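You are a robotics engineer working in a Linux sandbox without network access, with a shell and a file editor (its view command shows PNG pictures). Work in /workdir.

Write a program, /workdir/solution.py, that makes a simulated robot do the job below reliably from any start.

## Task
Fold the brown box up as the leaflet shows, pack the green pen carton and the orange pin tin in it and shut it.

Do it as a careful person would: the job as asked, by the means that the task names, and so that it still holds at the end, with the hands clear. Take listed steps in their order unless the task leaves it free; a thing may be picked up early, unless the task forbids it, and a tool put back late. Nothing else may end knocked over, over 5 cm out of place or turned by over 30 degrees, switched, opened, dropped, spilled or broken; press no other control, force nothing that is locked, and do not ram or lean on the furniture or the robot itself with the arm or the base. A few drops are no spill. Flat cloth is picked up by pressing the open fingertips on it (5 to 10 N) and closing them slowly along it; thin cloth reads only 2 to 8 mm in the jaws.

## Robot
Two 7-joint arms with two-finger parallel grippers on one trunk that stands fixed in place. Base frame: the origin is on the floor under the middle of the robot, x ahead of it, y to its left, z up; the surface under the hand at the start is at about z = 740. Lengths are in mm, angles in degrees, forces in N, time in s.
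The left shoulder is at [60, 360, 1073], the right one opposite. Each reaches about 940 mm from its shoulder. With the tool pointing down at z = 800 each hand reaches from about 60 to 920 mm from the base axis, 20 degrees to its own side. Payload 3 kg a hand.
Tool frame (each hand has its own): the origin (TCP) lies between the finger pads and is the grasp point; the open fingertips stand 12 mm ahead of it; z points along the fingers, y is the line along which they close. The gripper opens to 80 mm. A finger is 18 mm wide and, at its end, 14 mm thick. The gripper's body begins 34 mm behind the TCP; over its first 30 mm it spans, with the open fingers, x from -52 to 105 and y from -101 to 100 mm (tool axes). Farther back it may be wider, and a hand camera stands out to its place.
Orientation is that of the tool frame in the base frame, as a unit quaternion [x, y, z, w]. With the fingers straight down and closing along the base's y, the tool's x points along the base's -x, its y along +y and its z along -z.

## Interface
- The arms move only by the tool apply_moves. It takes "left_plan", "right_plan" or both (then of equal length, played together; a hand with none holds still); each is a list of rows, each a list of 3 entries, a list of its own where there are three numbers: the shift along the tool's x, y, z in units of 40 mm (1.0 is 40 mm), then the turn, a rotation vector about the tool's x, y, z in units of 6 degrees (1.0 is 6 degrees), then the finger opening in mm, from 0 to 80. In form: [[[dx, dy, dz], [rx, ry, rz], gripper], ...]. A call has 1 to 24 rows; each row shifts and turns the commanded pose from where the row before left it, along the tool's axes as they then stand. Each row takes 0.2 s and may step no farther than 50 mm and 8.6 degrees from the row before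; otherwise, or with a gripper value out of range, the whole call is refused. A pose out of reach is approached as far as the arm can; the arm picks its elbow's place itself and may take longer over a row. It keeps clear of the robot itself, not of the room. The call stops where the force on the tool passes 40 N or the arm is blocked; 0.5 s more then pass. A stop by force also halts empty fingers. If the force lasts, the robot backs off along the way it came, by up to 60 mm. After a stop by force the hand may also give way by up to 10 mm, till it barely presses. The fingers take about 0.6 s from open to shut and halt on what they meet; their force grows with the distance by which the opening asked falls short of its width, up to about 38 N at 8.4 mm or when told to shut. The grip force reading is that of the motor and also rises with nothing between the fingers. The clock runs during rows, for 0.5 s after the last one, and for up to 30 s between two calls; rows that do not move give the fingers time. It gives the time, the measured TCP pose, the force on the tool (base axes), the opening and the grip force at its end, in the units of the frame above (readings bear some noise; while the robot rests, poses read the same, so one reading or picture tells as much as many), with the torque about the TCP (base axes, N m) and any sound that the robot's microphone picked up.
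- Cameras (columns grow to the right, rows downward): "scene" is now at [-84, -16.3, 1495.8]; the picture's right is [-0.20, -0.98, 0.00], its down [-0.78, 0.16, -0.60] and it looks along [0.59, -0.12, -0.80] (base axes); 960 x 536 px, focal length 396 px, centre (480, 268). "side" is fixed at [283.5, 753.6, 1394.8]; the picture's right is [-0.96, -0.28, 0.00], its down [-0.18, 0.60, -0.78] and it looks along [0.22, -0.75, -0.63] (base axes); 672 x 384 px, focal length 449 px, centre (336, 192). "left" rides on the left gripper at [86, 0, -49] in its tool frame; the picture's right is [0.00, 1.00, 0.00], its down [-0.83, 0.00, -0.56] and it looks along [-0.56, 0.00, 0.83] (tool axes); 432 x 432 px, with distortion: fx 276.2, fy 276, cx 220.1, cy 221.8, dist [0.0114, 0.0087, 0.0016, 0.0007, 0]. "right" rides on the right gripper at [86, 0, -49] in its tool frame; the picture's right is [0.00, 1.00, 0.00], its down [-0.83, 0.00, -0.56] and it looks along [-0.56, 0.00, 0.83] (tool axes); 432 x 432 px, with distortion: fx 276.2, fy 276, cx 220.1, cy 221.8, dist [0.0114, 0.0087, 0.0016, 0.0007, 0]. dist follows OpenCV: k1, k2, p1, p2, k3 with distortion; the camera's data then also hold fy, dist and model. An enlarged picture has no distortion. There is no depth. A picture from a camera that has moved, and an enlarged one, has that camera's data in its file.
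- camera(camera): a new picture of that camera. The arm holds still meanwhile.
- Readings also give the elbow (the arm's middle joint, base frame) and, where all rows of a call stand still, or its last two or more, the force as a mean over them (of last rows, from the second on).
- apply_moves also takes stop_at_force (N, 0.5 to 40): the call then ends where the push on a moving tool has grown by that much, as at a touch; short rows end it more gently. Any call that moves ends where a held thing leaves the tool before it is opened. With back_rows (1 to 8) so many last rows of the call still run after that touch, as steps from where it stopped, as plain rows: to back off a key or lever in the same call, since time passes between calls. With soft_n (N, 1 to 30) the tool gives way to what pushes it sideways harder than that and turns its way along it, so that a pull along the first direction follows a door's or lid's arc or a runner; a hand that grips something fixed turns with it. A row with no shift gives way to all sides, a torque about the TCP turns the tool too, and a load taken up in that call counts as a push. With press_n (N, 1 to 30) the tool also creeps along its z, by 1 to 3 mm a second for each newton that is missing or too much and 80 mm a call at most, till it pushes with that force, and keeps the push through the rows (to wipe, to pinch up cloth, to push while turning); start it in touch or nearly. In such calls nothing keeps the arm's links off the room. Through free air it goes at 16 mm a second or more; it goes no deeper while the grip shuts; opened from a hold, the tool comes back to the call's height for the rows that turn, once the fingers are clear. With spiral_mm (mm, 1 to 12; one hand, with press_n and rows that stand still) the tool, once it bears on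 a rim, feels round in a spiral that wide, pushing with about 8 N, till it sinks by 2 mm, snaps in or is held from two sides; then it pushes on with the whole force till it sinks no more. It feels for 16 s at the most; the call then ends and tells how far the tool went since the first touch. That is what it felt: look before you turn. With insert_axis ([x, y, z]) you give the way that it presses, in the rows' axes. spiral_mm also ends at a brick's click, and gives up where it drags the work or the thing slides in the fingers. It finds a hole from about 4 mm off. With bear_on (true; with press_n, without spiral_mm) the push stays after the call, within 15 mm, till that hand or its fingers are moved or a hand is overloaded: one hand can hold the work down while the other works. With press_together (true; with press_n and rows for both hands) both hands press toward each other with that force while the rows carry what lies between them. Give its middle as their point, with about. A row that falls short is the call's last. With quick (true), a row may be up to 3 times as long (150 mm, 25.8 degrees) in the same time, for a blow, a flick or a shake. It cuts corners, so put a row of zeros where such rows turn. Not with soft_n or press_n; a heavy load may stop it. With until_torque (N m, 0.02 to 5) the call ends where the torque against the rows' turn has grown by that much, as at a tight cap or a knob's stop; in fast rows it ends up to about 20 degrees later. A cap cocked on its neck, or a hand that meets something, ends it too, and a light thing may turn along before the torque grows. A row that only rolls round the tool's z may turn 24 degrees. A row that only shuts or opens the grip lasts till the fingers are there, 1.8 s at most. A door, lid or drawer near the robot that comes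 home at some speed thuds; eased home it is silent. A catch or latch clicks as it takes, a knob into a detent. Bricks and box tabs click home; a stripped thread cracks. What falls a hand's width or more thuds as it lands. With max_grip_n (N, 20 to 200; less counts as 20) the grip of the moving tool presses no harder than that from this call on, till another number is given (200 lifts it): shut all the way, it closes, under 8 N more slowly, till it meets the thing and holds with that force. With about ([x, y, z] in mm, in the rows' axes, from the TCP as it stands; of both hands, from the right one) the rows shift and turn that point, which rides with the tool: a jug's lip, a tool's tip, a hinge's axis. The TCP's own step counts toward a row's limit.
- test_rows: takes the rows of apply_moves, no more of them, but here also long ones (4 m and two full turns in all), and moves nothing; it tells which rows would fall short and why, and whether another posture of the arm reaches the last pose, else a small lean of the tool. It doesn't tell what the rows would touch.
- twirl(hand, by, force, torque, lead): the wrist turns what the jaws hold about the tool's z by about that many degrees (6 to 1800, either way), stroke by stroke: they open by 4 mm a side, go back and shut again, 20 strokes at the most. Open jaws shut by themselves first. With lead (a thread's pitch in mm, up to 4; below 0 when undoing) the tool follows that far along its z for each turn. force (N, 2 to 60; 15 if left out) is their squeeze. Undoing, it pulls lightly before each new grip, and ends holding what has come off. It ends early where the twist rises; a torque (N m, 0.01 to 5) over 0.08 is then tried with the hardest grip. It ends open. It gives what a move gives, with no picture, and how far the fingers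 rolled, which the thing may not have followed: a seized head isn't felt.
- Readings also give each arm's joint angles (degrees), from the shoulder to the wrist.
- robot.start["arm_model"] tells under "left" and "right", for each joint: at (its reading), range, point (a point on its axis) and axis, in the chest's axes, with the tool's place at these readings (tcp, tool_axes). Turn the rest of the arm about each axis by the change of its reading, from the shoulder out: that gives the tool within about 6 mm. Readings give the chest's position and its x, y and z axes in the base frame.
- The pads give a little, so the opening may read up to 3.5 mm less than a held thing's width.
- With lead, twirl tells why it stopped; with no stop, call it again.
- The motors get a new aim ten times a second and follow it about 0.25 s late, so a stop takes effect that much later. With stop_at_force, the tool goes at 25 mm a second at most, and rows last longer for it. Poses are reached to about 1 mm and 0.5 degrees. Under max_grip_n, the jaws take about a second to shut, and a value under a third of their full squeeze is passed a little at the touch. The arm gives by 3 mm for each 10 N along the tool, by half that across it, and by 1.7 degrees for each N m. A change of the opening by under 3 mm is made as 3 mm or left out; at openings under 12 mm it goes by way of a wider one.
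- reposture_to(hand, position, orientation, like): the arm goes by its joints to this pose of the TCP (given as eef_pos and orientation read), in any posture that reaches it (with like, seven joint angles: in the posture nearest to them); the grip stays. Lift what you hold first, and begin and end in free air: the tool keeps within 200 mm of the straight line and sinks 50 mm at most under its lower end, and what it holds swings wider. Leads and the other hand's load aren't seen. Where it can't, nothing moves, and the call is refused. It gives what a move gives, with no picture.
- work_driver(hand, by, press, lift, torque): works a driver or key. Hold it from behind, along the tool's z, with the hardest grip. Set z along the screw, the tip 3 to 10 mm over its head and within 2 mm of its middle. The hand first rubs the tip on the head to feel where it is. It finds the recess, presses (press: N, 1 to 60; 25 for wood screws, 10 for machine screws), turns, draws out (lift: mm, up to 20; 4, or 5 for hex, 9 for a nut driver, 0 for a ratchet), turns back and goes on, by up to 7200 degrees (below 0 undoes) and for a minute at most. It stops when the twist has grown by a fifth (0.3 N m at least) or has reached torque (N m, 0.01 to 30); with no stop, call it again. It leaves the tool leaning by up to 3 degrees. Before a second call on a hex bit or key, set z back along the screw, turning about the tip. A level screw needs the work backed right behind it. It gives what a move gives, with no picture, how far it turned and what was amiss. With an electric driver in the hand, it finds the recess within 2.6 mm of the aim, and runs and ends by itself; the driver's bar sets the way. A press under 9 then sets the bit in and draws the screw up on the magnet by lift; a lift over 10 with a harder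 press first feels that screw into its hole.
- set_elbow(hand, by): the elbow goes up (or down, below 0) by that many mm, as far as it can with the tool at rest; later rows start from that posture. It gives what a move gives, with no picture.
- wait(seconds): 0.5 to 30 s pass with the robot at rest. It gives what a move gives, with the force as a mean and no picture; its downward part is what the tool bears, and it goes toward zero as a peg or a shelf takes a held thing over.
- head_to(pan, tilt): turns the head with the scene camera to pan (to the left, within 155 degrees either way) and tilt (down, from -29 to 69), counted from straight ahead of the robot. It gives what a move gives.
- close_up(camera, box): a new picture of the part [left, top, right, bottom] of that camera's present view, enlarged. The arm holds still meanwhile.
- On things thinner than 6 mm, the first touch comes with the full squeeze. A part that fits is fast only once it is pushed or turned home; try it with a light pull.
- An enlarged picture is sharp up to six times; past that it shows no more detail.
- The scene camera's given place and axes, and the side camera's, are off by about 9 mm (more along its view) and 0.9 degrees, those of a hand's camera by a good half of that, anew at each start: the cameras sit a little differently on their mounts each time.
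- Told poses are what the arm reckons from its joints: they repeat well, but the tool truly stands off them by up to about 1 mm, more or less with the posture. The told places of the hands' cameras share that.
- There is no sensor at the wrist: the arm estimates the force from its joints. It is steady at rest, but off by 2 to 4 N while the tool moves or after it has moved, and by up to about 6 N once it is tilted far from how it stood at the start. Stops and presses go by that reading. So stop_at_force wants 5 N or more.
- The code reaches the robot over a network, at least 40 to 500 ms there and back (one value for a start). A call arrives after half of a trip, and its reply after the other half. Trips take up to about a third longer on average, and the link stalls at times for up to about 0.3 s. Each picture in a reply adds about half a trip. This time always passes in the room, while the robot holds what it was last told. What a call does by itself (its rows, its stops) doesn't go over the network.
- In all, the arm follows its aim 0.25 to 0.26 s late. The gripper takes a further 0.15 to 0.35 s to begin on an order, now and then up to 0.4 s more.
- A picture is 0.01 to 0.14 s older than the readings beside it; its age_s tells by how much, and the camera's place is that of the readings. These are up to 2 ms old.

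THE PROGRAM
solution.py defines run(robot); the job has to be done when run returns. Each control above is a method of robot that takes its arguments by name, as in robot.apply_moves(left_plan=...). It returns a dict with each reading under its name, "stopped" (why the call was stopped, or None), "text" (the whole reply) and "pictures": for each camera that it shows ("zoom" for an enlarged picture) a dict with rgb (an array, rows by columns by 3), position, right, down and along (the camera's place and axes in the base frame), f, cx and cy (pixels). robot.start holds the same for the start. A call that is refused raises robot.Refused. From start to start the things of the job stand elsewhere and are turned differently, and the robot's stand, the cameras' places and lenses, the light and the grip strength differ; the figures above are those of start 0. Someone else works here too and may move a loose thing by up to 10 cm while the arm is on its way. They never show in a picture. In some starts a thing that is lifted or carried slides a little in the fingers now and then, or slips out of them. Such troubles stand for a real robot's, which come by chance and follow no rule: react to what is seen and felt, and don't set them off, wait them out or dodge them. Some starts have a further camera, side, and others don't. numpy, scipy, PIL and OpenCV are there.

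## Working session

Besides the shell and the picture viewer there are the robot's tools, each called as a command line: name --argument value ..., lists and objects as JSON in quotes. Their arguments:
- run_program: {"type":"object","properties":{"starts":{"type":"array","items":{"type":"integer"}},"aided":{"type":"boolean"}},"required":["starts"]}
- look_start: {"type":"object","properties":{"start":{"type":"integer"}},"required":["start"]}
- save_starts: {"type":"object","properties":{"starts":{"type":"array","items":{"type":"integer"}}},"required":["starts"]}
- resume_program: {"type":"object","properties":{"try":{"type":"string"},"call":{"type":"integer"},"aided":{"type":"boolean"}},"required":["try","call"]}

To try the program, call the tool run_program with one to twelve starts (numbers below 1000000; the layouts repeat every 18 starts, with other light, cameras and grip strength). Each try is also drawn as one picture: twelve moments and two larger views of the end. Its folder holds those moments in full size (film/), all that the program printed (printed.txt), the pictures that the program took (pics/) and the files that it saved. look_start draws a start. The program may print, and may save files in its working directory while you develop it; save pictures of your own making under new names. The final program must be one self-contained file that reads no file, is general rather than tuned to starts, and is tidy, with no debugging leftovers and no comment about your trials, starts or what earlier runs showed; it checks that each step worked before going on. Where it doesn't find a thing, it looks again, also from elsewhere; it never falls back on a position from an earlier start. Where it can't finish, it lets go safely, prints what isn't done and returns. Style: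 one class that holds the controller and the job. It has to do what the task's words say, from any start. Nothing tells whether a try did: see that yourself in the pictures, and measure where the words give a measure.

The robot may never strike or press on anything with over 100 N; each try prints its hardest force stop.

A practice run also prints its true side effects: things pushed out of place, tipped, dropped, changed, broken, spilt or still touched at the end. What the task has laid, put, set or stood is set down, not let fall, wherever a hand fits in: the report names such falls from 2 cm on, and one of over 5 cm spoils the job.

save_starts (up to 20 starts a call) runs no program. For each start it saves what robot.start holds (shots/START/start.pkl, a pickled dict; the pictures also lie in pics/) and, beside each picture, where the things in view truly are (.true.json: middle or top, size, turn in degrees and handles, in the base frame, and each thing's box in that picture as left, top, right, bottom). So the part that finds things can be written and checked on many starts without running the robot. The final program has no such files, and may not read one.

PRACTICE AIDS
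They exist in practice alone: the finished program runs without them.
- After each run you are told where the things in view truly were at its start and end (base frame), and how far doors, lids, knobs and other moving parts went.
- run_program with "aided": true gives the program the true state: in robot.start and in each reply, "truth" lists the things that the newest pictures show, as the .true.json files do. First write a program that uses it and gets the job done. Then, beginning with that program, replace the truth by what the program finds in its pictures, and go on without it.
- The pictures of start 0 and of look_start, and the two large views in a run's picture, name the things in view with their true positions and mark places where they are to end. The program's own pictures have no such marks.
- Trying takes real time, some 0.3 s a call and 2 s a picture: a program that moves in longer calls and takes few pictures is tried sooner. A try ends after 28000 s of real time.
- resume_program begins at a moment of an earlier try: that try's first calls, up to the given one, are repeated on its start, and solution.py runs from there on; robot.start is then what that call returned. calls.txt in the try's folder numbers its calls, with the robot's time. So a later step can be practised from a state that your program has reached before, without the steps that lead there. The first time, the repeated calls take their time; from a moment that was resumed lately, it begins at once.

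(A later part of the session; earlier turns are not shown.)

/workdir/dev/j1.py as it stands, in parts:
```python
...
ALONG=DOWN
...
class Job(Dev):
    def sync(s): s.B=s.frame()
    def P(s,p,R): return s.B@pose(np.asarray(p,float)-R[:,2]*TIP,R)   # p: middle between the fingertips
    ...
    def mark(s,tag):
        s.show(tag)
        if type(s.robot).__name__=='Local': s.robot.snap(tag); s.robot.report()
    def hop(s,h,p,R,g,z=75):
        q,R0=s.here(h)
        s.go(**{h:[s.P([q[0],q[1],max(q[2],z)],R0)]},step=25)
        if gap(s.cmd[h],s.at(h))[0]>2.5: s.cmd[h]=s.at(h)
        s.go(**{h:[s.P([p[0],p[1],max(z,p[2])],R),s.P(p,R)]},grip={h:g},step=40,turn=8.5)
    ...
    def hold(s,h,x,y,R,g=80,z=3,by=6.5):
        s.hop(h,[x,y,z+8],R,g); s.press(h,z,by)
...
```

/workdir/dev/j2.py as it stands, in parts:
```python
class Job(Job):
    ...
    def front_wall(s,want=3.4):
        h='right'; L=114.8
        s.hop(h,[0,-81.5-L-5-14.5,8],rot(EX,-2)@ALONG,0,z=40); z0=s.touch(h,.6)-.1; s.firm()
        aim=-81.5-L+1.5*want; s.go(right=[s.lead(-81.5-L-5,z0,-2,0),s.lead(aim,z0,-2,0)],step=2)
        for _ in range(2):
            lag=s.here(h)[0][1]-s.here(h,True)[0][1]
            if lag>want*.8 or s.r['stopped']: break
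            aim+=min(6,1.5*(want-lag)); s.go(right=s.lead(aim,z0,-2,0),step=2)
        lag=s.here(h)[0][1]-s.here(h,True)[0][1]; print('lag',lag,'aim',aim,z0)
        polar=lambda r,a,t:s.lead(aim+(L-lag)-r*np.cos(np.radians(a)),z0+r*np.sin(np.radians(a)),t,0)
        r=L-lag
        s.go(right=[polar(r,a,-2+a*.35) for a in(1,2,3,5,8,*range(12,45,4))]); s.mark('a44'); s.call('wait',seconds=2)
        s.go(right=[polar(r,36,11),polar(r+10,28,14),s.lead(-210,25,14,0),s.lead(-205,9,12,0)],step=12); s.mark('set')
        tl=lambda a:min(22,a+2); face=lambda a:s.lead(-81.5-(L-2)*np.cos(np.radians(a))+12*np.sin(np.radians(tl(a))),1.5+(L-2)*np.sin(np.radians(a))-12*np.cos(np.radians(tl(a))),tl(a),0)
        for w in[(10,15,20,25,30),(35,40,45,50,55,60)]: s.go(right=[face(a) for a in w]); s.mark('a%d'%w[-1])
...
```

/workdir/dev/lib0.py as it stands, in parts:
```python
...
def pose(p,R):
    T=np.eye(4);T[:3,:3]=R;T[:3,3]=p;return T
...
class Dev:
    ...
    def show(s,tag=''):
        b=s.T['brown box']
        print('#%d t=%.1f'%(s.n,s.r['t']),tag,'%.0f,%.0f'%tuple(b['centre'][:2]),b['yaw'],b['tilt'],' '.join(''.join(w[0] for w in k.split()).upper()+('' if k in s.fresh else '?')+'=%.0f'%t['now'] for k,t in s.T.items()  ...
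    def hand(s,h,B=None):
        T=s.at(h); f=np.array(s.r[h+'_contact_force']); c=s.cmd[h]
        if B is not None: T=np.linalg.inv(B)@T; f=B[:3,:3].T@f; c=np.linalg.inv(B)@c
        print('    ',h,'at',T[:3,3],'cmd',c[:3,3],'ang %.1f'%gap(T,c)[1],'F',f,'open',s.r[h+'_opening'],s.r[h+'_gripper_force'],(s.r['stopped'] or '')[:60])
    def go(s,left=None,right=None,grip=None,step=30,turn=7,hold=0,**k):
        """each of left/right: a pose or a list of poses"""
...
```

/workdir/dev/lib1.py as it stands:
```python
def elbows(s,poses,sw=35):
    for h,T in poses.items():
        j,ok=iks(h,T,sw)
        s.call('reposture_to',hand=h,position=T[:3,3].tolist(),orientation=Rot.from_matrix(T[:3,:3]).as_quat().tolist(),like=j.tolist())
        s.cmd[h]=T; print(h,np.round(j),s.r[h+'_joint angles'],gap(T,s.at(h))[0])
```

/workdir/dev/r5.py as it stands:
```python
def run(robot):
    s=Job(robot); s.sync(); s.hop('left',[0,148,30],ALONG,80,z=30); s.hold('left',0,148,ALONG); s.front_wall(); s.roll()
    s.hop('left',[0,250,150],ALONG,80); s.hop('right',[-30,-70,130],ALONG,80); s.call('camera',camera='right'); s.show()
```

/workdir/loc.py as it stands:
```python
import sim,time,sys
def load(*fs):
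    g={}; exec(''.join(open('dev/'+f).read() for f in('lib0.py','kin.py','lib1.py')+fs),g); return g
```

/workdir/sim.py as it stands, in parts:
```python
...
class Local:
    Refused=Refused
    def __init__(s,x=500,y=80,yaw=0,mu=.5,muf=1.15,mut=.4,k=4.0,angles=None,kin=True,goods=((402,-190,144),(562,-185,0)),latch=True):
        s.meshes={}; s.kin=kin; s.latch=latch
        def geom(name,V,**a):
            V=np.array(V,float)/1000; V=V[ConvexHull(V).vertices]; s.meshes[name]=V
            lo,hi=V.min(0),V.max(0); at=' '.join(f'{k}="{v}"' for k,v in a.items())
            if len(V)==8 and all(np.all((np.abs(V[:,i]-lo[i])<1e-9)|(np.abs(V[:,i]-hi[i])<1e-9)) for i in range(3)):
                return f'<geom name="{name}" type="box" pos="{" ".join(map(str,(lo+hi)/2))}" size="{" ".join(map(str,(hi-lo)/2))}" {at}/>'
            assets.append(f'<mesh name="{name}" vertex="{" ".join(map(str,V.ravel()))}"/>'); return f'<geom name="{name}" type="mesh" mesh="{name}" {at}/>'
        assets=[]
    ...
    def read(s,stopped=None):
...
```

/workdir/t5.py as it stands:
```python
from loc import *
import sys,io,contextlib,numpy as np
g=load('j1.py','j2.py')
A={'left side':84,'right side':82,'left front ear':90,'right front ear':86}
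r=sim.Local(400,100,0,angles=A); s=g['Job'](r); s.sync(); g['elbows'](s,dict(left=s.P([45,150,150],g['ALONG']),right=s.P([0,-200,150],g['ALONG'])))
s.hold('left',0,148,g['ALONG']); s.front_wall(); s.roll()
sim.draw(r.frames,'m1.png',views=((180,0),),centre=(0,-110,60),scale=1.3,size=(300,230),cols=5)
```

```bash
cd /workdir; python3 - <<'E'
s=open('dev/j2.py').read()
a=s.index("        s.go(right=[polar(r,36,11)")
s=s[:a]+'''        s.go(right=[polar(r,36,11),polar(r+10,28,11),s.lead(-215,25,5,0)],step=12)
        s.go(right=[s.lead(-215,25,5,42),s.lead(-205,10,3,42)],grip={h:42},step=12); s.mark('set')
    def roll(s):
        lead,cage=s.lead,s.cage
        u=lambda a:np.array([-np.cos(np.radians(a)),np.sin(np.radians(a))])
        def on(fw,wt,t,iw=13,d=12):
            p=fw+wt+iw; e=np.array([-81.5,1.5])+55.1*u(fw)+6.8*u(fw+wt)+52.9*u(p)+1.5*u(p-90)
            return lead(*(e-d*u(max(p,90-t))),t,42)
        for w in[[(6,4,3,3),(10,10,6,9),(20,13,10),(30,16,15)],[(38,25,20),(42,40,22),(46,52,22)],[(56,60,22),(66,66,22),(76,72,23)],[(84,80,24),(87,90,24)]]:
            s.go(right=[on(*p) for p in w],step=8); s.mark('up %s'%(w[-1][:2],))
        for y,z,t,g in[(-84,28,20,42),(-84,24,13,38),(-84,22,6,29),(-84,22,0,20),(-84,22,0,11),(-84,22,0,0)]:
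            s.go(right=cage(y,z,t,max(g,10)),grip={'right':g},step=3,turn=2,hold=2); s.mark('g %d'%g); s.hand('right',s.B)
        s.go(grip={'right':24},hold=3); s.hop('right',[0,-79,85],ALONG,24); s.mark('rolled')
'''
open('dev/j2.py','w').write(s)
E
time python3 t5.py | grep -v 'right at'
```

```text
left [-87.  35.  97. 152. -52.  46.  53.] [-87.3, 35.1, 97.0, 152.0, -52.0, 46.4, 52.6] 0.0
right [-58.  35.  91. 147. -51.  47.  74.] [-58.4, 34.8, 91.3, 147.1, -51.3, 47.0, 73.6] 0.0
lag 3.977837727238011 aim -191.20000000000002 0.4065320742716342
#11 t=22.6 a44 400,101 0 0 FW=9 WT=3 IW=3 LS=82 LFE=88 RS=80 RFE=84
#14 t=28.4 set 400,101 0 0 FW=6 WT=1 LS=82 LFE=88 RS=80 RFE=84
#15 t=31.5 up (30, 16) 400,101 0 0 FW=6 WT=1 LS=82 LFE=88 RS=80 RFE=84
#16 t=33.8 up (46, 52) 400,101 0 0 FW=6 WT=1 LS=82 LFE=88 RS=80 RFE=84
#17 t=36.3 up (76, 72) 400,101 0 0 FW=6 WT=1 LS=82 LFE=88 RS=80 RFE=84
#18 t=38.0 up (87, 90) 400,101 0 0 FW=6 WT=1 LS=82 LFE=88 RS=80 RFE=84
#19 t=39.7 g 42 400,101 0 0 FW=6 WT=1 LS=82 LFE=88 RS=80 RFE=84
#20 t=41.6 g 38 400,101 0 0 FW=6 WT=1 LS=82 LFE=88 RS=80 RFE=84
#21 t=43.5 g 29 400,101 0 0 FW=6 WT=1 LS=82 LFE=88 RS=80 RFE=84
#22 t=45.2 g 20 400,101 0 0 FW=6 WT=1 LS=82 LFE=88 RS=80 RFE=84
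      touches {}  clear 14 h2 h1
#23 t=46.7 g 11 400,101 0 0 FW=6 WT=1 LS=82 LFE=88 RS=80 RFE=84
#24 t=48.0 g 0 400,101 0 0 FW=6 WT=1 LS=82 LFE=88 RS=80 RFE=84
#27 t=51.9 rolled 400,101 0 0 FW=6 WT=1 LS=82 LFE=88 RS=80 RFE=84
real	0m23.369s
user	0m23.275s
sys	0m0.083s
```

View /workdir/m1.png

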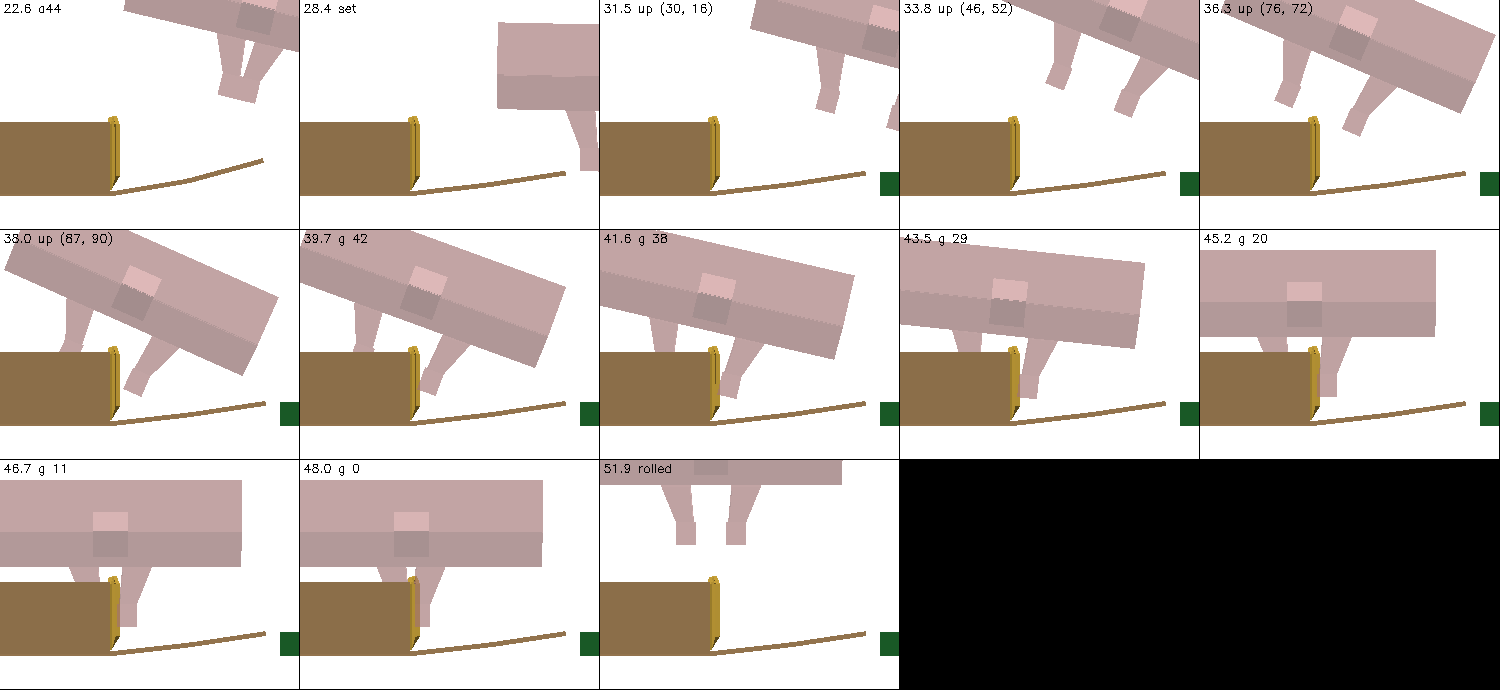

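```bash
cd /workdir; python3 - <<'E'
s=open('dev/j2.py').read()
s=s.replace("        s.go(right=[polar(r,36,11)","        s.B=s.B@pose([0,aim-lag+81.5+L,z0],np.eye(3)); aim=lag-81.5-L; z0=0\n        s.go(right=[polar(r,36,11)")
s=s.replace("s.lead(-205,10,3,42)]","s.lead(-205,10,1,42),s.lead(-200,3,0,42)]")
s=s.replace("def on(fw,wt,t,iw=13,d=12):","def on(fw,wt,t,iw=13,pre=1,d=11):").replace("+1.5*u(p-90)\n","+1.5*u(p-90)-pre*u(fw+wt/2)\n")
s=s.replace("[(6,4,3,3),(10,10,6,9),(20,13,10),(30,16,15)]","[(5,2,0,2,2.5),(7,6,2,5,3),(11,10,6,9,2.5),(20,14,10,12,2),(30,18,15)]").replace("(38,25,20),(42,40,22)","(38,28,20),(42,40,22)")
open('dev/j2.py','w').write(s)
E
time python3 t5.py | grep -v 'right at'
```

```text
left [-87.  35.  97. 152. -52.  46.  53.] [-87.3, 35.1, 97.0, 152.0, -52.0, 46.4, 52.6] 0.0
right [-58.  35.  91. 147. -51.  47.  74.] [-58.4, 34.8, 91.3, 147.1, -51.3, 47.0, 73.6] 0.0
lag 3.977837727238011 aim -191.20000000000002 0.4065320742716342
#11 t=22.6 a44 400,101 0 0 FW=9 WT=3 IW=3 LS=82 LFE=88 RS=80 RFE=84
#14 t=28.6 set 400,101 0 0 FW=6 WT=1 LS=82 LFE=88 RS=80 RFE=84
  !#15 stopped: force
  STOP#15 stopped: force [[-0.0, 0.0, 0.0], [-0.0, 0.0, 1.0]]
#15 t=29.2 up (30, 18) 400,101 0 0 FW=6 WT=1 LS=82 LFE=88 RS=80 RFE=84
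#16 t=33.1 up (46, 52) 400,101 0 0 FW=6 WT=1 LS=82 LFE=88 RS=80 RFE=84
#17 t=35.6 up (76, 72) 400,101 0 0 FW=6 WT=1 LS=82 LFE=88 RS=80 RFE=84
#18 t=37.3 up (87, 90) 400,101 0 0 FW=6 WT=1 LS=82 LFE=88 RS=80 RFE=84
#19 t=38.8 g 42 400,101 0 0 FW=6 WT=1 LS=82 LFE=88 RS=80 RFE=84
#20 t=40.7 g 38 400,101 0 0 FW=6 WT=1 LS=82 LFE=88 RS=80 RFE=84
#21 t=42.6 g 29 400,101 0 0 FW=6 WT=1 LS=82 LFE=88 RS=80 RFE=84
#22 t=44.3 g 20 400,101 0 0 FW=6 WT=1 LS=82 LFE=88 RS=80 RFE=84
      touches {}  clear 14 h2 h1
#23 t=45.8 g 11 400,101 0 0 FW=6 WT=1 LS=82 LFE=88 RS=80 RFE=84
#24 t=47.1 g 0 400,101 0 0 FW=6 WT=1 LS=82 LFE=88 RS=80 RFE=84
#27 t=51.0 rolled 400,101 0 0 FW=6 WT=1 LS=82 LFE=88 RS=80 RFE=84
real	0m28.412s
user	0m28.217s
sys	0m0.099s
```

View /workdir/m1.png

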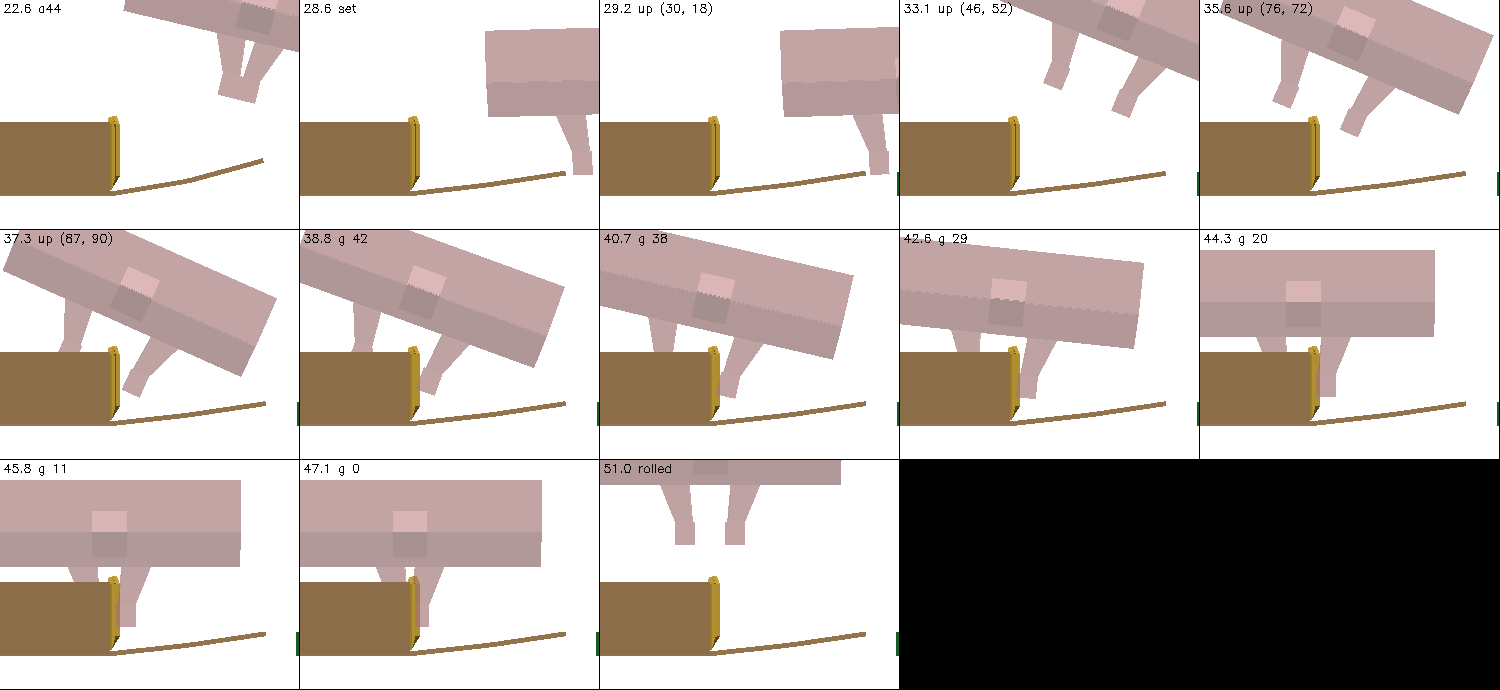

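```bash
cd /workdir; sed -i 's/goods=((402,-190,144),(562,-185,0))/goods=((402,-390,144),(562,-385,0))/' sim.py; time python3 t5.py | grep -v 'right at'
```

```text
left [-87.  35.  97. 152. -52.  46.  53.] [-87.3, 35.1, 97.0, 152.0, -52.0, 46.4, 52.6] 0.0
right [-58.  35.  91. 147. -51.  47.  74.] [-58.4, 34.8, 91.3, 147.1, -51.3, 47.0, 73.6] 0.0
lag 3.977837727238011 aim -191.20000000000002 0.4065320742716342
#11 t=22.6 a44 400,101 0 0 FW=9 WT=3 IW=3 LS=82 LFE=88 RS=80 RFE=84
#14 t=28.6 set 400,101 0 0 FW=6 WT=1 LS=82 LFE=88 RS=80 RFE=84
#15 t=31.5 up (30, 18) 400,101 0 1 FW=30 WT=14 IW=13 BW=1 LS=82 LFE=88 RS=80 RFE=84
#16 t=33.8 up (46, 52) 400,101 0 0 FW=66 WT=13 IW=11 LS=82 LFE=88 RS=80 RFE=84
#17 t=36.3 up (76, 72) 400,101 0 0 FW=92 WT=41 IW=18 LS=81 LFE=101 RS=80 RFE=100
  !#18 stopped: force
  STOP#18 stopped: force [[0.0, 0.0, 0.0], [0.0, -4.0, 9.0]]
#18 t=37.7 up (87, 90) 400,102 0 0 FW=92 WT=51 IW=19 LS=81 LFE=103 RS=81 RFE=103
  !#19 stopped: force
  STOP#19 stopped: force [[-0.0, 0.0, 0.0], [-0.0, -3.0, 8.0]]
#19 t=39.5 g 42 400,104 0 0 FW=91 WT=54 IW=31 LS=83 LFE=100 RS=83 RFE=100
#20 t=42.6 g 38 400,104 0 0 FW=89 WT=69 IW=68 LS=88 LFE=92 RS=88 RFE=92
#21 t=44.5 g 29 400,104 0 0 FW=88 WT=76 IW=76 LS=88 LFE=90 RS=88 RFE=90
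#22 t=46.2 g 20 400,102 0 0 FW=88 WT=78 IW=86 LS=89 LFE=90 RS=89 RFE=90
      touches {}  clear 14 h2 h1
#23 t=47.7 g 11 400,101 0 0 FW=89 WT=75 IW=100 LS=89 LFE=90 RS=89 RFE=90
#24 t=49.0 g 0 400,102 0 0 FW=89 WT=71 IW=109 LS=89 LFE=90 RS=89 RFE=90
#27 t=52.9 rolled 400,91 0 10 FW=80 WT=49 IW=74 BW=2 L=8 LS=89 LFE=89 RS=89 RFE=89
real	0m31.233s
user	0m31.001s
sys	0m0.130s
```

View /workdir/m1.png

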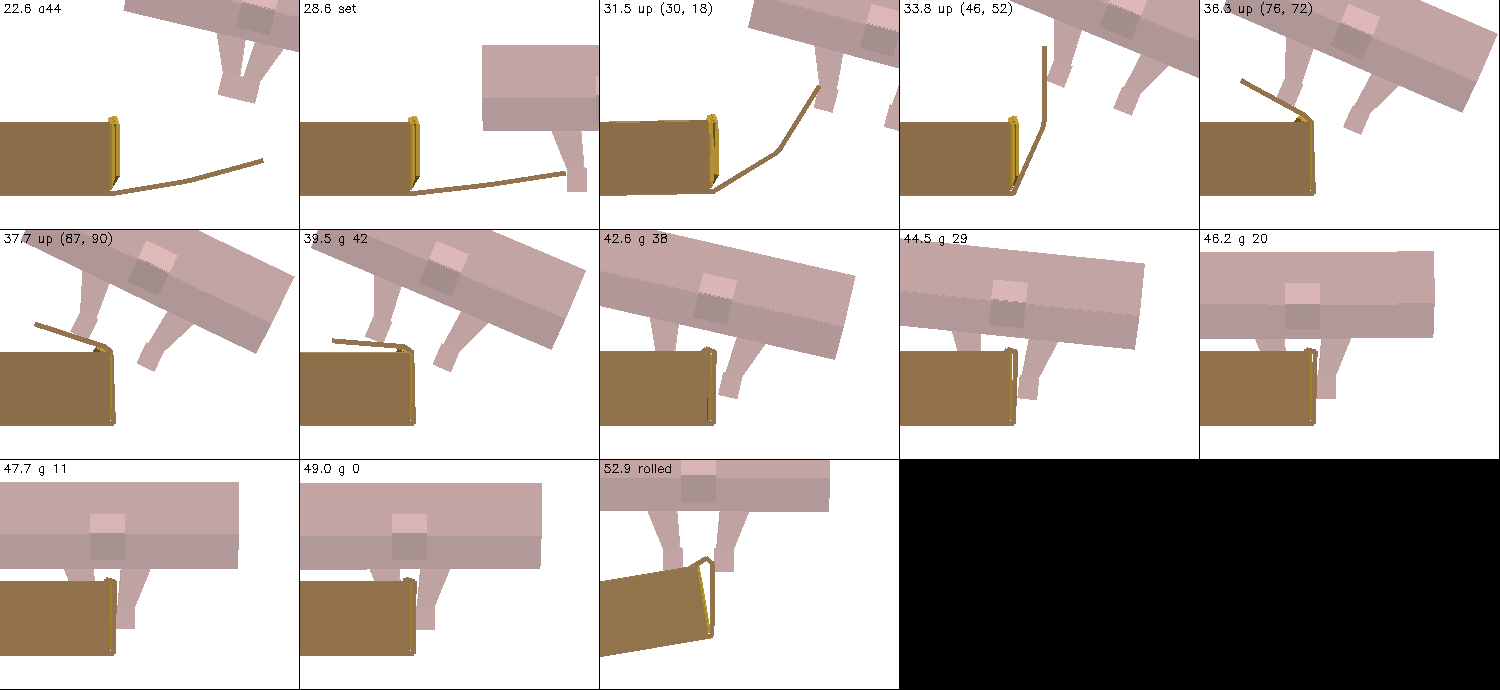

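```bash
cd /workdir; python3 - <<'E'
s=open('dev/j2.py').read()
a=s.index("        for w in[[(5,2,0,2,2.5)"); b=s.index("        for y,z,t,g in[")
s=s[:a]+'''        for w in[[(5,2,0,2,2.5),(7,6,2,5,3),(11,10,6,9,2.5),(20,13,10,12,1.5),(30,13,15,12)],[(40,13,20,12),(50,13,22,12),(62,13,22,12),(74,13,22,12)]]:
            s.go(right=[on(*p) for p in w],step=8); s.mark('up %s'%(w[-1][:2],))
        for w in[[(-70,100,22),(-58,94,22)],[(-46,84,23),(-39,74,24)],[(-38,66,24)]]:
            s.go(right=[lead(*p,42) for p in w],step=5); s.mark('over')
'''+s[b:]
s=s.replace("in[(-84,28,20,42),(-84,24,13,38)","in[(-87,36,22,42),(-85,30,18,40),(-84,25,13,36)").replace("s.go(grip={'right':24},hold=3); s.hop('right',[0,-79,85],ALONG,24)","s.go(right=cage(-86,24,0,60),grip={'right':60},hold=3); s.hop('right',[0,-60,85],ALONG,60)")
open('dev/j2.py','w').write(s)
E
time python3 t5.py | grep -v 'right at'; ./mk.sh dev/lib0.py dev/kin.py dev/lib1.py dev/j1.py dev/j2.py dev/r5.py
```

```text
left [-87.  35.  97. 152. -52.  46.  53.] [-87.3, 35.1, 97.0, 152.0, -52.0, 46.4, 52.6] 0.0
right [-58.  35.  91. 147. -51.  47.  74.] [-58.4, 34.8, 91.3, 147.1, -51.3, 47.0, 73.6] 0.0
lag 3.977837727238011 aim -191.20000000000002 0.4065320742716342
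#11 t=22.6 a44 400,101 0 0 FW=9 WT=3 IW=3 LS=82 LFE=88 RS=80 RFE=84
#14 t=28.6 set 400,101 0 0 FW=6 WT=1 LS=82 LFE=88 RS=80 RFE=84
#15 t=31.5 up (30, 13) 400,101 0 2 FW=27 WT=13 IW=12 BW=2 LS=82 LFE=88 RS=80 RFE=84
#16 t=34.6 up (74, 13) 400,101 0 1 FW=74 WT=12 IW=10 BW=1 LS=82 LFE=88 RS=80 RFE=86
#17 t=36.9 over 400,101 0 0 FW=91 WT=17 IW=15 LS=82 LFE=92 RS=79 RFE=93
#18 t=39.0 over 400,101 0 0 FW=91 WT=43 IW=24 LS=82 LFE=97 RS=80 RFE=99
#19 t=40.1 over 400,101 0 0 FW=91 WT=49 IW=36 LS=82 LFE=98 RS=82 RFE=99
#20 t=41.8 g 42 400,102 0 0 FW=91 WT=53 IW=49 LS=84 LFE=97 RS=84 RFE=97
#21 t=43.5 g 40 400,102 0 0 FW=90 WT=58 IW=61 LS=86 LFE=95 RS=86 RFE=95
#22 t=45.2 g 36 400,102 0 0 FW=90 WT=66 IW=68 LS=87 LFE=93 RS=87 RFE=93
#23 t=47.1 g 29 400,102 0 0 FW=88 WT=73 IW=75 LS=88 LFE=90 RS=88 RFE=90
#24 t=48.8 g 20 400,102 0 0 FW=88 WT=75 IW=88 LS=88 LFE=90 RS=88 RFE=90
      touches {}  clear 13 h2 h1
#25 t=50.3 g 11 400,101 0 0 FW=89 WT=74 IW=101 LS=89 LFE=90 RS=88 RFE=90
#26 t=51.6 g 0 400,101 0 0 FW=90 WT=71 IW=109 LS=89 LFE=90 RS=89 RFE=90
#29 t=55.5 rolled 400,105 0 0 FW=50 WT=38 IW=55 LS=83 LFE=89 RS=81 RFE=86
      touches {'front wall x right/shankm': 1.3}  clear -5 h2 h1
real	0m24.176s
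user	0m24.032s
sys	0m0.094s
```

```bash
cd /workdir; python3 - <<'E'
s=open('dev/j2.py').read()
s=s.replace("s.mark('g %d'%g); s.hand('right',s.B)","s.mark('g %d'%g)").replace("(-84,22,0,11),(-84,22,0,0)]","(-84,22,0,11),(-84,22,0,0),(-84,20,0,13),(-84,8,0,13),(-84,4,0,13)]")
s=s.replace("s.mark('g %d'%g)","s.mark('g %d'%g); z<21 and s.hand('right',s.B)")
open('dev/j2.py','w').write(s)
E
./mk.sh dev/lib0.py dev/kin.py dev/lib1.py dev/j1.py dev/j2.py dev/r5.py
```

```text
(no output)
```

resume_program --try "033_start9" --call 70 --aided true

```text
start 9: the program ran to its end; ended at 224 s after 37 calls; force stops 5, the hardest at 47 N; side effects: none; picture: runs/039_start9/film.png
truly, at the start (base frame, mm): brown box middle [372.0, 118.0, 741.0], turned 0.0 degrees; green pen carton middle [333.0, -199.0, 749.0], turned -70.0 degrees; brown box inside top [372.0, 120.0, 743.0], turned 0.0 degrees; orange pin tin middle [494.0, -201.0, 749.0], turned 127.0 degrees; brown box right back ear middle [491.0, 226.0, 741.0], turned to 0.0 degrees (shut 90.0, open 0.0); brown box right lid wing middle [480.0, 335.0, 741.0], turned to 0.0 degrees (shut 90.0, open 0.0); brown box right side middle [491.0, 119.0, 741.0], turned to 0.0 degrees (shut 90.0, open 0.0); brown box back wall middle [372.0, 228.0, 741.0], turned to -0.0 degrees (shut 90.0, open 0.0); brown box lid middle [371.0, 332.0, 741.0], turned to 0.0 degrees (shut 90.0, open 0.0); brown box inner wall middle [372.0, -52.0, 741.0], turned to -0.0 degrees (shut 90.0, open 0.0); brown box right front ear middle [491.0, 11.0, 741.0], turned to -0.0 degrees (shut 90.0, open 0.0); brown box wall top middle [372.0, -22.0, 741.0], turned to -0.0 degrees (shut 90.0, open 0.0); brown box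 front wall middle [372.0, 9.0, 741.0], turned to -0.0 degrees (shut 90.0, open 0.0); brown box lid flap middle [371.0, 431.0, 741.0], turned to 0.0 degrees (shut 90.0, open 0.0); box leaflet middle [820.0, 38.0, 873.0], turned -81.0 degrees; brown box left back ear middle [253.0, 226.0, 741.0], turned to 0.0 degrees (shut 90.0, open 0.0)
truly, at the end (base frame, mm): brown box middle [375.0, 127.0, 741.0], turned 0.0 degrees; green pen carton middle [333.0, -199.0, 749.0], turned -70.0 degrees; brown box inside top [375.0, 129.0, 743.0], turned 0.0 degrees; orange pin tin middle [494.0, -201.0, 749.0], turned 127.0 degrees; brown box inner wall middle [374.0, 38.0, 804.0], turned to 49.3 degrees (shut 90.0, open 0.0); brown box wall top middle [374.0, 13.0, 789.0], turned to 52.3 degrees (shut 90.0, open 0.0); brown box left front ear middle [309.0, 48.0, 772.0], turned to 88.4 degrees (shut 90.0, open 0.0); brown box front wall middle [374.0, 29.0, 763.0], turned to 52.5 degrees (shut 90.0, open 0.0); brown box left side middle [280.0, 127.0, 769.0], turned to 84.0 degrees (shut 90.0, open 0.0); brown box lid middle [376.0, 340.0, 741.0], turned to 0.0 degrees (shut 90.0, open 0.0); brown box lid flap middle [376.0, 440.0, 742.0], turned to 0.0 degrees (shut 90.0, open 0.0); brown box right side middle [470.0, 127.0, 769.0], turned to 81.7 degrees (shut 90.0, open 0.0); brown box left lid wing middle [268.0, 344.0, 742.0], turned to 0.2 degrees (shut 90.0, open 0.0); brown box right lid wing middle [484.0, 343.0, 742.0], turned to 0.2 degrees (shut 90.0, open 0.0); brown box back wall middle [375.0, 236.0, 741.0], turned to -0.0 degrees (shut 90.0, open 0.0); brown box right back ear middle [471.0, 234.0, 769.0], turned to -0.5 degrees (shut 90.0, open 0.0)
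truly, parts that move: brown box right back ear turns from 90 (shut) to 0 (open) degrees: 0 at the start, -0.6 to 0 on the way, -0.5 at the end; brown box right lid wing turns from 90 (shut) to 0 (open) degrees: 0 at the start, 0 to 0.2 on the way, 0.2 at the end; brown box right side turns from 90 (shut) to 0 (open) degrees: 0 at the start, 0 to 90 on the way, 81.7 at the end; brown box back wall turns from 90 (shut) to 0 (open) degrees: -0 at the start, -0.1 to 2 on the way, -0 at the end; brown box lid turns from 90 (shut) to 0 (open) degrees: 0 at the start, 0 to 0 on the way, 0 at the end; brown box inner wall turns from 90 (shut) to 0 (open) degrees: -0 at the start, -0 to 96.5 on the way, 49.3 at the end; brown box right front ear turns from 90 (shut) to 0 (open) degrees: -0 at the start, -0 to 115.1 on the way, 86.3 at the end; brown box wall top turns from 90 (shut) to 0 (open) degrees: -0 at the start, -0 to 97 on the way, 52.3 at the end
lag 3.1514856049084017 aim -191.20000000000002 0.004845226109526729
#11 t=176.8 a44 374,116 0.0 0 RFE=86 RS?=82 LBE=-8 FW=29 WT=15 LFE=90 IW=14
#14 t=183.6 set 375,116 0.0 0 RFE=86 RS?=82 LBE=-8 FW=10 LFE=90
#15 t=186.5 up (30, 13) 375,117 0.0 2 BW=2 RFE=86 RS?=82 LBE=-8 FW=33 WT=9 LFE=90 IW=8
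#16 t=189.6 up (74, 13) 375,117 0.0 2 BW=2 RFE=87 RS?=82 LBE=-8 FW=78 WT=7 LFE=90 IW=6
#17 t=192.0 over 375,117 0.0 1 BW=1 RFE=105 RS?=82 LBE=-8 FW=92 WT=18 LFE=112 IW=13 LS=84
#18 t=194.2 over 375,117 0.0 0 RFE=112 RS=81 LBE=-8 FW=93 WT=55 LFE=118 IW=11 LS=82
#19 t=195.3 over 375,117 0.0 0 RFE=114 RS=82 LBE=-8 FW=93 WT=63 LFE=117 IW=12 LS=81
#20 t=197.1 g 42 375,117 0.0 0 RFE=115 RS=82 LBE=-8 FW=93 WT=63 LFE=117 IW=17 LS=82
  STOP#21 stopped in row 2 (right hand): the force [[-2.0, 4.0, 14.0], [-1.0, 1.0, 6.0]]
#21 t=198.2 g 40 376,120 0.0 0 RFE=108 RS=83 LBE=-8 FW=92 WT=62 LFE=107 IW=15 LS=82
  STOP#22 stopped in row 9 (right hand): the force [[2.0, 2.0, 1.0], [2.0, -0.0, 5.0]]
#22 t=200.6 g 36 376,120 0.0 0 RFE=101 RS=87 LBE=-8 FW=91 WT=68 LFE=97 IW=32 LS=86
#23 t=203.6 g 29 376,118 0.0 0 RFE=90 RS=90 LBE=-8 FW=89 WT=97 LFE=90 IW=54 LS=90
#24 t=205.8 g 20 375,116 0.0 0 RFE=90 RS=90 LBE=-8 FW=89 WT=96 LFE=90 IW=64 LS=90
#25 t=207.4 g 11 375,113 0.0 0 RFE=90 RS=89 LBE=-8 FW=89 WT=90 LFE=90 IW=73 LS=89
#26 t=208.7 g 0 375,113 0.0 0 RFE=90 RS=89 LBE=-8 FW=90 WT=87 LFE=90 IW=76 LS=89
#27 t=210.1 g 13 376,113 0.0 0 RFE=90 RS=89 LBE=-8 FW=90 WT=84 LFE=90 IW=79 LS=89
     right at [  0.3 -78.2  34. ] cmd [  0.  -77.5  32.3] ang 0.3 F [-1.3 -2.5  9.3] open 19.5 23.6 
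  STOP#28 stopped in row 5 (right hand): the force [[1.0, -0.0, 1.0], [0.0, 1.0, 1.0]]
#28 t=211.7 g 13 376,115 0.0 0 RFE=90 RS=89 LBE=-8 FW=89 WT=81 LFE=90 IW=86 LS=89
     right at [  0.6 -78.   34.1] cmd [  0.6 -78.   34.1] ang 0.0 F [0.2 1.  1.1] open 17.2 18.0 stopped in row 5 (right hand): the force on the tool passed 
  STOP#29 stopped in row 7 (right hand): the force [[1.0, 0.0, 1.0], [-0.0, 1.0, 0.0]]
#29 t=213.8 g 13 376,116 0.0 0 RFE=90 RS=88 LBE=-8 FW=89 WT=75 LFE=90 IW=96 LS=88
     right at [  1.6 -76.5  25.6] cmd [  1.6 -76.5  25.6] ang 0.0 F [-0.2  0.8  0.3] open 16.2 12.1 stopped in row 7 (right hand): the force on the tool passed 
  STOP#30 stopped in row 3 (left hand): the force  [[1.0, 2.0, 2.0], [-1.0, -1.0, 1.0]]
#32 t=217.6 rolled 375,127 0.0 0 RFE=86 RS=82 LBE=-8 FW=52 WT=52 LFE=88 IW=49 LS?=84
#37 t=223.2  375,127 0.0 0 RFE=86 RS=82 LBE?=-8 FW=52 WT=52 LFE=88 IW=49 LS=84
```

```bash
cd /workdir; python3 - <<'E'
s=open('dev/j2.py').read()
a=s.index("    def roll(s):")
s=s[:a]+'''    def roll(s):
        lead,cage=s.lead,s.cage; G=44
        u=lambda a:np.array([-np.cos(np.radians(a)),np.sin(np.radians(a))])
        def on(fw,wt,t,iw=13,pre=1,d=11):
            p=fw+wt+iw; e=np.array([-81.5,1.5])+55.1*u(fw)+6.8*u(fw+wt)+52.9*u(p)+1.5*u(p-90)-pre*u(fw+wt/2)
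            y,z=e-d*u(max(p,90-t)); return lead(y,z+14.5*max(0,np.sin(np.radians(p+t-180))),t,G)
        for w in[[(5,2,0,2,2.5),(7,6,0,5,3),(11,10,0,9,3),(20,14,0,13,3),(27,20,0,14,3)],[(30,32,0,14,3),(31,45,0,14,2),(34,58,5)],[(44,66,12),(56,70,18),(68,72,22)],[(76,76,24),(80,84,24)]]:
            s.go(right=[on(*p) for p in w],step=8); s.mark('up %s'%(w[-1][:2],))
        for y,z,t,g in[(-85,33,20,44),(-84,29,10,41),(-84,26,0,35),(-85,25,-7,29),(-85,25,-7,22)]:
            s.go(right=cage(y,z,t,g),grip={'right':g},step=3,turn=2.5,hold=1); s.mark('g %d'%g)
        for y,t,g in[(-85,-7,18),(-84,-3,14),(-83,2,10)]:
            s.go(right=cage(y,25,t,g),grip={'right':0},step=1,turn=1,hold=2); s.mark('shut %d'%t); s.hand('right',s.B)
        s.go(right=cage(-86,25,0,20),grip={'right':20},hold=3); s.mark('eased')
        s.go(right=cage(-88,25,0,60),grip={'right':60},hold=3); s.hop('right',[0,-60,85],ALONG,60); s.mark('rolled')
'''
s=s.replace(",42)",",44)").replace("h:42","h:44")
open('dev/j2.py','w').write(s)
E
cat > t6.py <<'E'
from loc import *
import sys,io,contextlib,numpy as np
from multiprocessing import Pool
g=load('j1.py','j2.py')
def one(v):
    ls,rs,le,re,mu,muf=v
    A={'left side':ls,'right side':rs,'left front ear':le,'right front ear':re}
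    o=io.StringIO()
    with contextlib.redirect_stdout(o):
        r=sim.Local(400,100,0,mu=mu,muf=muf,angles=A); s=g['Job'](r); s.sync(); g['elbows'](s,dict(left=s.P([45,150,150],g['ALONG']),right=s.P([0,-200,150],g['ALONG'])))
        s.hold('left',0,160,g['ALONG']); s.front_wall(); s.roll()
    return v,o.getvalue().split('\n')
if __name__=='__main__':
    V=[(84,82,90,86,.5,1.15),(84,82,92,92,.8,.95)]
    for i,(v,L) in enumerate(Pool(2).map(one,V)):
        print(v); print('\n'.join(l for l in L[5:] if 'right at' not in l))
E
time python3 t6.py;  ./mk.sh dev/lib0.py dev/kin.py dev/lib1.py dev/j1.py dev/j2.py dev/r5.py
```

```text
(84, 82, 90, 86, 0.5, 1.15)
#15 t=31.7 up (27, 20) 400,101 0 0 FW=30 WT=15 IW=14 LS=82 LFE=88 RS=80 RFE=84
#16 t=33.8 up (34, 58) 400,101 0 0 FW=41 WT=38 IW=22 LS=82 LFE=88 RS=80 RFE=84
#17 t=36.3 up (68, 72) 400,101 0 0 FW=74 WT=52 IW=25 LS=82 LFE=88 RS=80 RFE=86
#18 t=37.8 up (80, 84) 400,101 0 0 FW=88 WT=55 IW=31 LS=83 LFE=94 RS=82 RFE=99
#19 t=39.9 g 44 400,102 0 0 FW=91 WT=60 IW=46 LS=85 LFE=97 RS=86 RFE=101
#20 t=41.6 g 41 400,102 0 0 FW=90 WT=68 IW=56 LS=87 LFE=94 RS=87 RFE=94
#21 t=43.3 g 35 400,102 0 0 FW=88 WT=78 IW=62 LS=88 LFE=90 RS=88 RFE=90
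#22 t=44.8 g 29 400,102 0 0 FW=89 WT=81 IW=71 LS=89 LFE=90 RS=89 RFE=90
      touches {}  clear 12 h2 h2
#23 t=46.1 g 22 400,102 0 0 FW=88 WT=81 IW=81 LS=89 LFE=90 RS=89 RFE=90
      touches {}  clear 14 h2 h2
#24 t=47.6 shut -7 400,102 0 0 FW=90 WT=71 IW=110 LS=89 LFE=90 RS=89 RFE=90
#25 t=49.5 shut -3 400,102 0 0 FW=90 WT=71 IW=110 LS=89 LFE=90 RS=89 RFE=90
#26 t=51.6 shut 2 400,102 0 0 FW=89 WT=71 IW=110 LS=89 LFE=90 RS=89 RFE=90
#27 t=53.1 eased 400,102 0 0 FW=88 WT=71 IW=94 LS=89 LFE=90 RS=89 RFE=90
#30 t=56.8 rolled 400,102 0 0 FW=50 WT=40 IW=60 LS=83 LFE=90 RS=81 RFE=86
      touches {}  clear 9 h2 h1

(84, 82, 92, 92, 0.8, 0.95)
#15 t=31.7 up (27, 20) 400,101 0 0 FW=31 WT=15 IW=14 LS=82 LFE=90 RS=80 RFE=90
#16 t=33.8 up (34, 58) 400,101 0 0 FW=41 WT=37 IW=22 LS=82 LFE=90 RS=80 RFE=90
#17 t=36.3 up (68, 72) 400,101 0 0 FW=74 WT=51 IW=25 LS=82 LFE=90 RS=80 RFE=90
#18 t=37.8 up (80, 84) 400,101 0 0 FW=88 WT=55 IW=31 LS=83 LFE=94 RS=82 RFE=98
#19 t=39.9 g 44 400,101 0 0 FW=91 WT=59 IW=47 LS=85 LFE=96 RS=86 RFE=99
#20 t=41.6 g 41 400,101 0 0 FW=90 WT=64 IW=61 LS=87 LFE=94 RS=87 RFE=94
#21 t=43.3 g 35 400,101 0 0 FW=88 WT=74 IW=67 LS=88 LFE=90 RS=88 RFE=90
#22 t=44.8 g 29 400,101 0 0 FW=89 WT=77 IW=76 LS=88 LFE=90 RS=88 RFE=90
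      touches {}  clear 13 h2 h2
#23 t=46.1 g 22 400,101 0 0 FW=88 WT=77 IW=85 LS=89 LFE=90 RS=89 RFE=90
      touches {}  clear 15 h2 h2
#24 t=47.6 shut -7 400,101 0 0 FW=90 WT=70 IW=110 LS=89 LFE=90 RS=89 RFE=90
#25 t=49.5 shut -3 400,101 0 0 FW=90 WT=70 IW=110 LS=89 LFE=90 RS=89 RFE=90
#26 t=51.6 shut 2 400,101 0 0 FW=89 WT=70 IW=111 LS=89 LFE=90 RS=89 RFE=90
#27 t=53.1 eased 400,101 0 0 FW=88 WT=69 IW=96 LS=89 LFE=90 RS=89 RFE=90
#30 t=56.8 rolled 400,101 0 0 FW=50 WT=38 IW=61 LS=83 LFE=90 RS=81 RFE=89
      touches {}  clear 9 h2 h1

real	0m28.241s
user	0m51.595s
sys	0m0.263s
```

```bash
cd /workdir; python3 - <<'E'
s=open('dev/j2.py').read()
a=s.index("        for y,t,g in[(-85,-7,18)"); b=s.index("        s.go(right=cage(-88,25,0,60)")
s=s[:a]+'''        for y,z,t,g,c in[(-85,25,-7,18,8),(-84,25,-3,14,8),(-83,25,1,10,8),(-83,25,1,10,0),(-83,25,0,10,8),(-83,18,0,10,8),(-83,9,0,10,8)]:
            s.go(right=cage(y,z,t,g),grip={'right':c},step=1,turn=1,hold=2); s.mark('shut %d %d %d'%(z,t,c)); s.hand('right',s.B)
        s.go(right=cage(-83,20,0,10)); s.go(right=cage(-86,25,0,20),grip={'right':20},hold=3); s.mark('eased')
'''+s[b:]
open('dev/j2.py','w').write(s)
s=open('dev/lib0.py').read()
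s=s.replace("""for k,t in s.T.items() if 'now' in t and abs(t['now'])>1))""","""for k,t in sorted(s.T.items()) if 'now' in t and abs(t['now'])>1 and k not in getattr(s,'mute',())))""")
open('dev/lib0.py','w').write(s)
E
sed -i "s/s=Job(robot); s.sync();/s=Job(robot); s.mute=('left back ear',); s.sync();/" dev/r5.py; ./mk.sh dev/lib0.py dev/kin.py dev/lib1.py dev/j1.py dev/j2.py dev/r5.py
```

```text
(no output)
```

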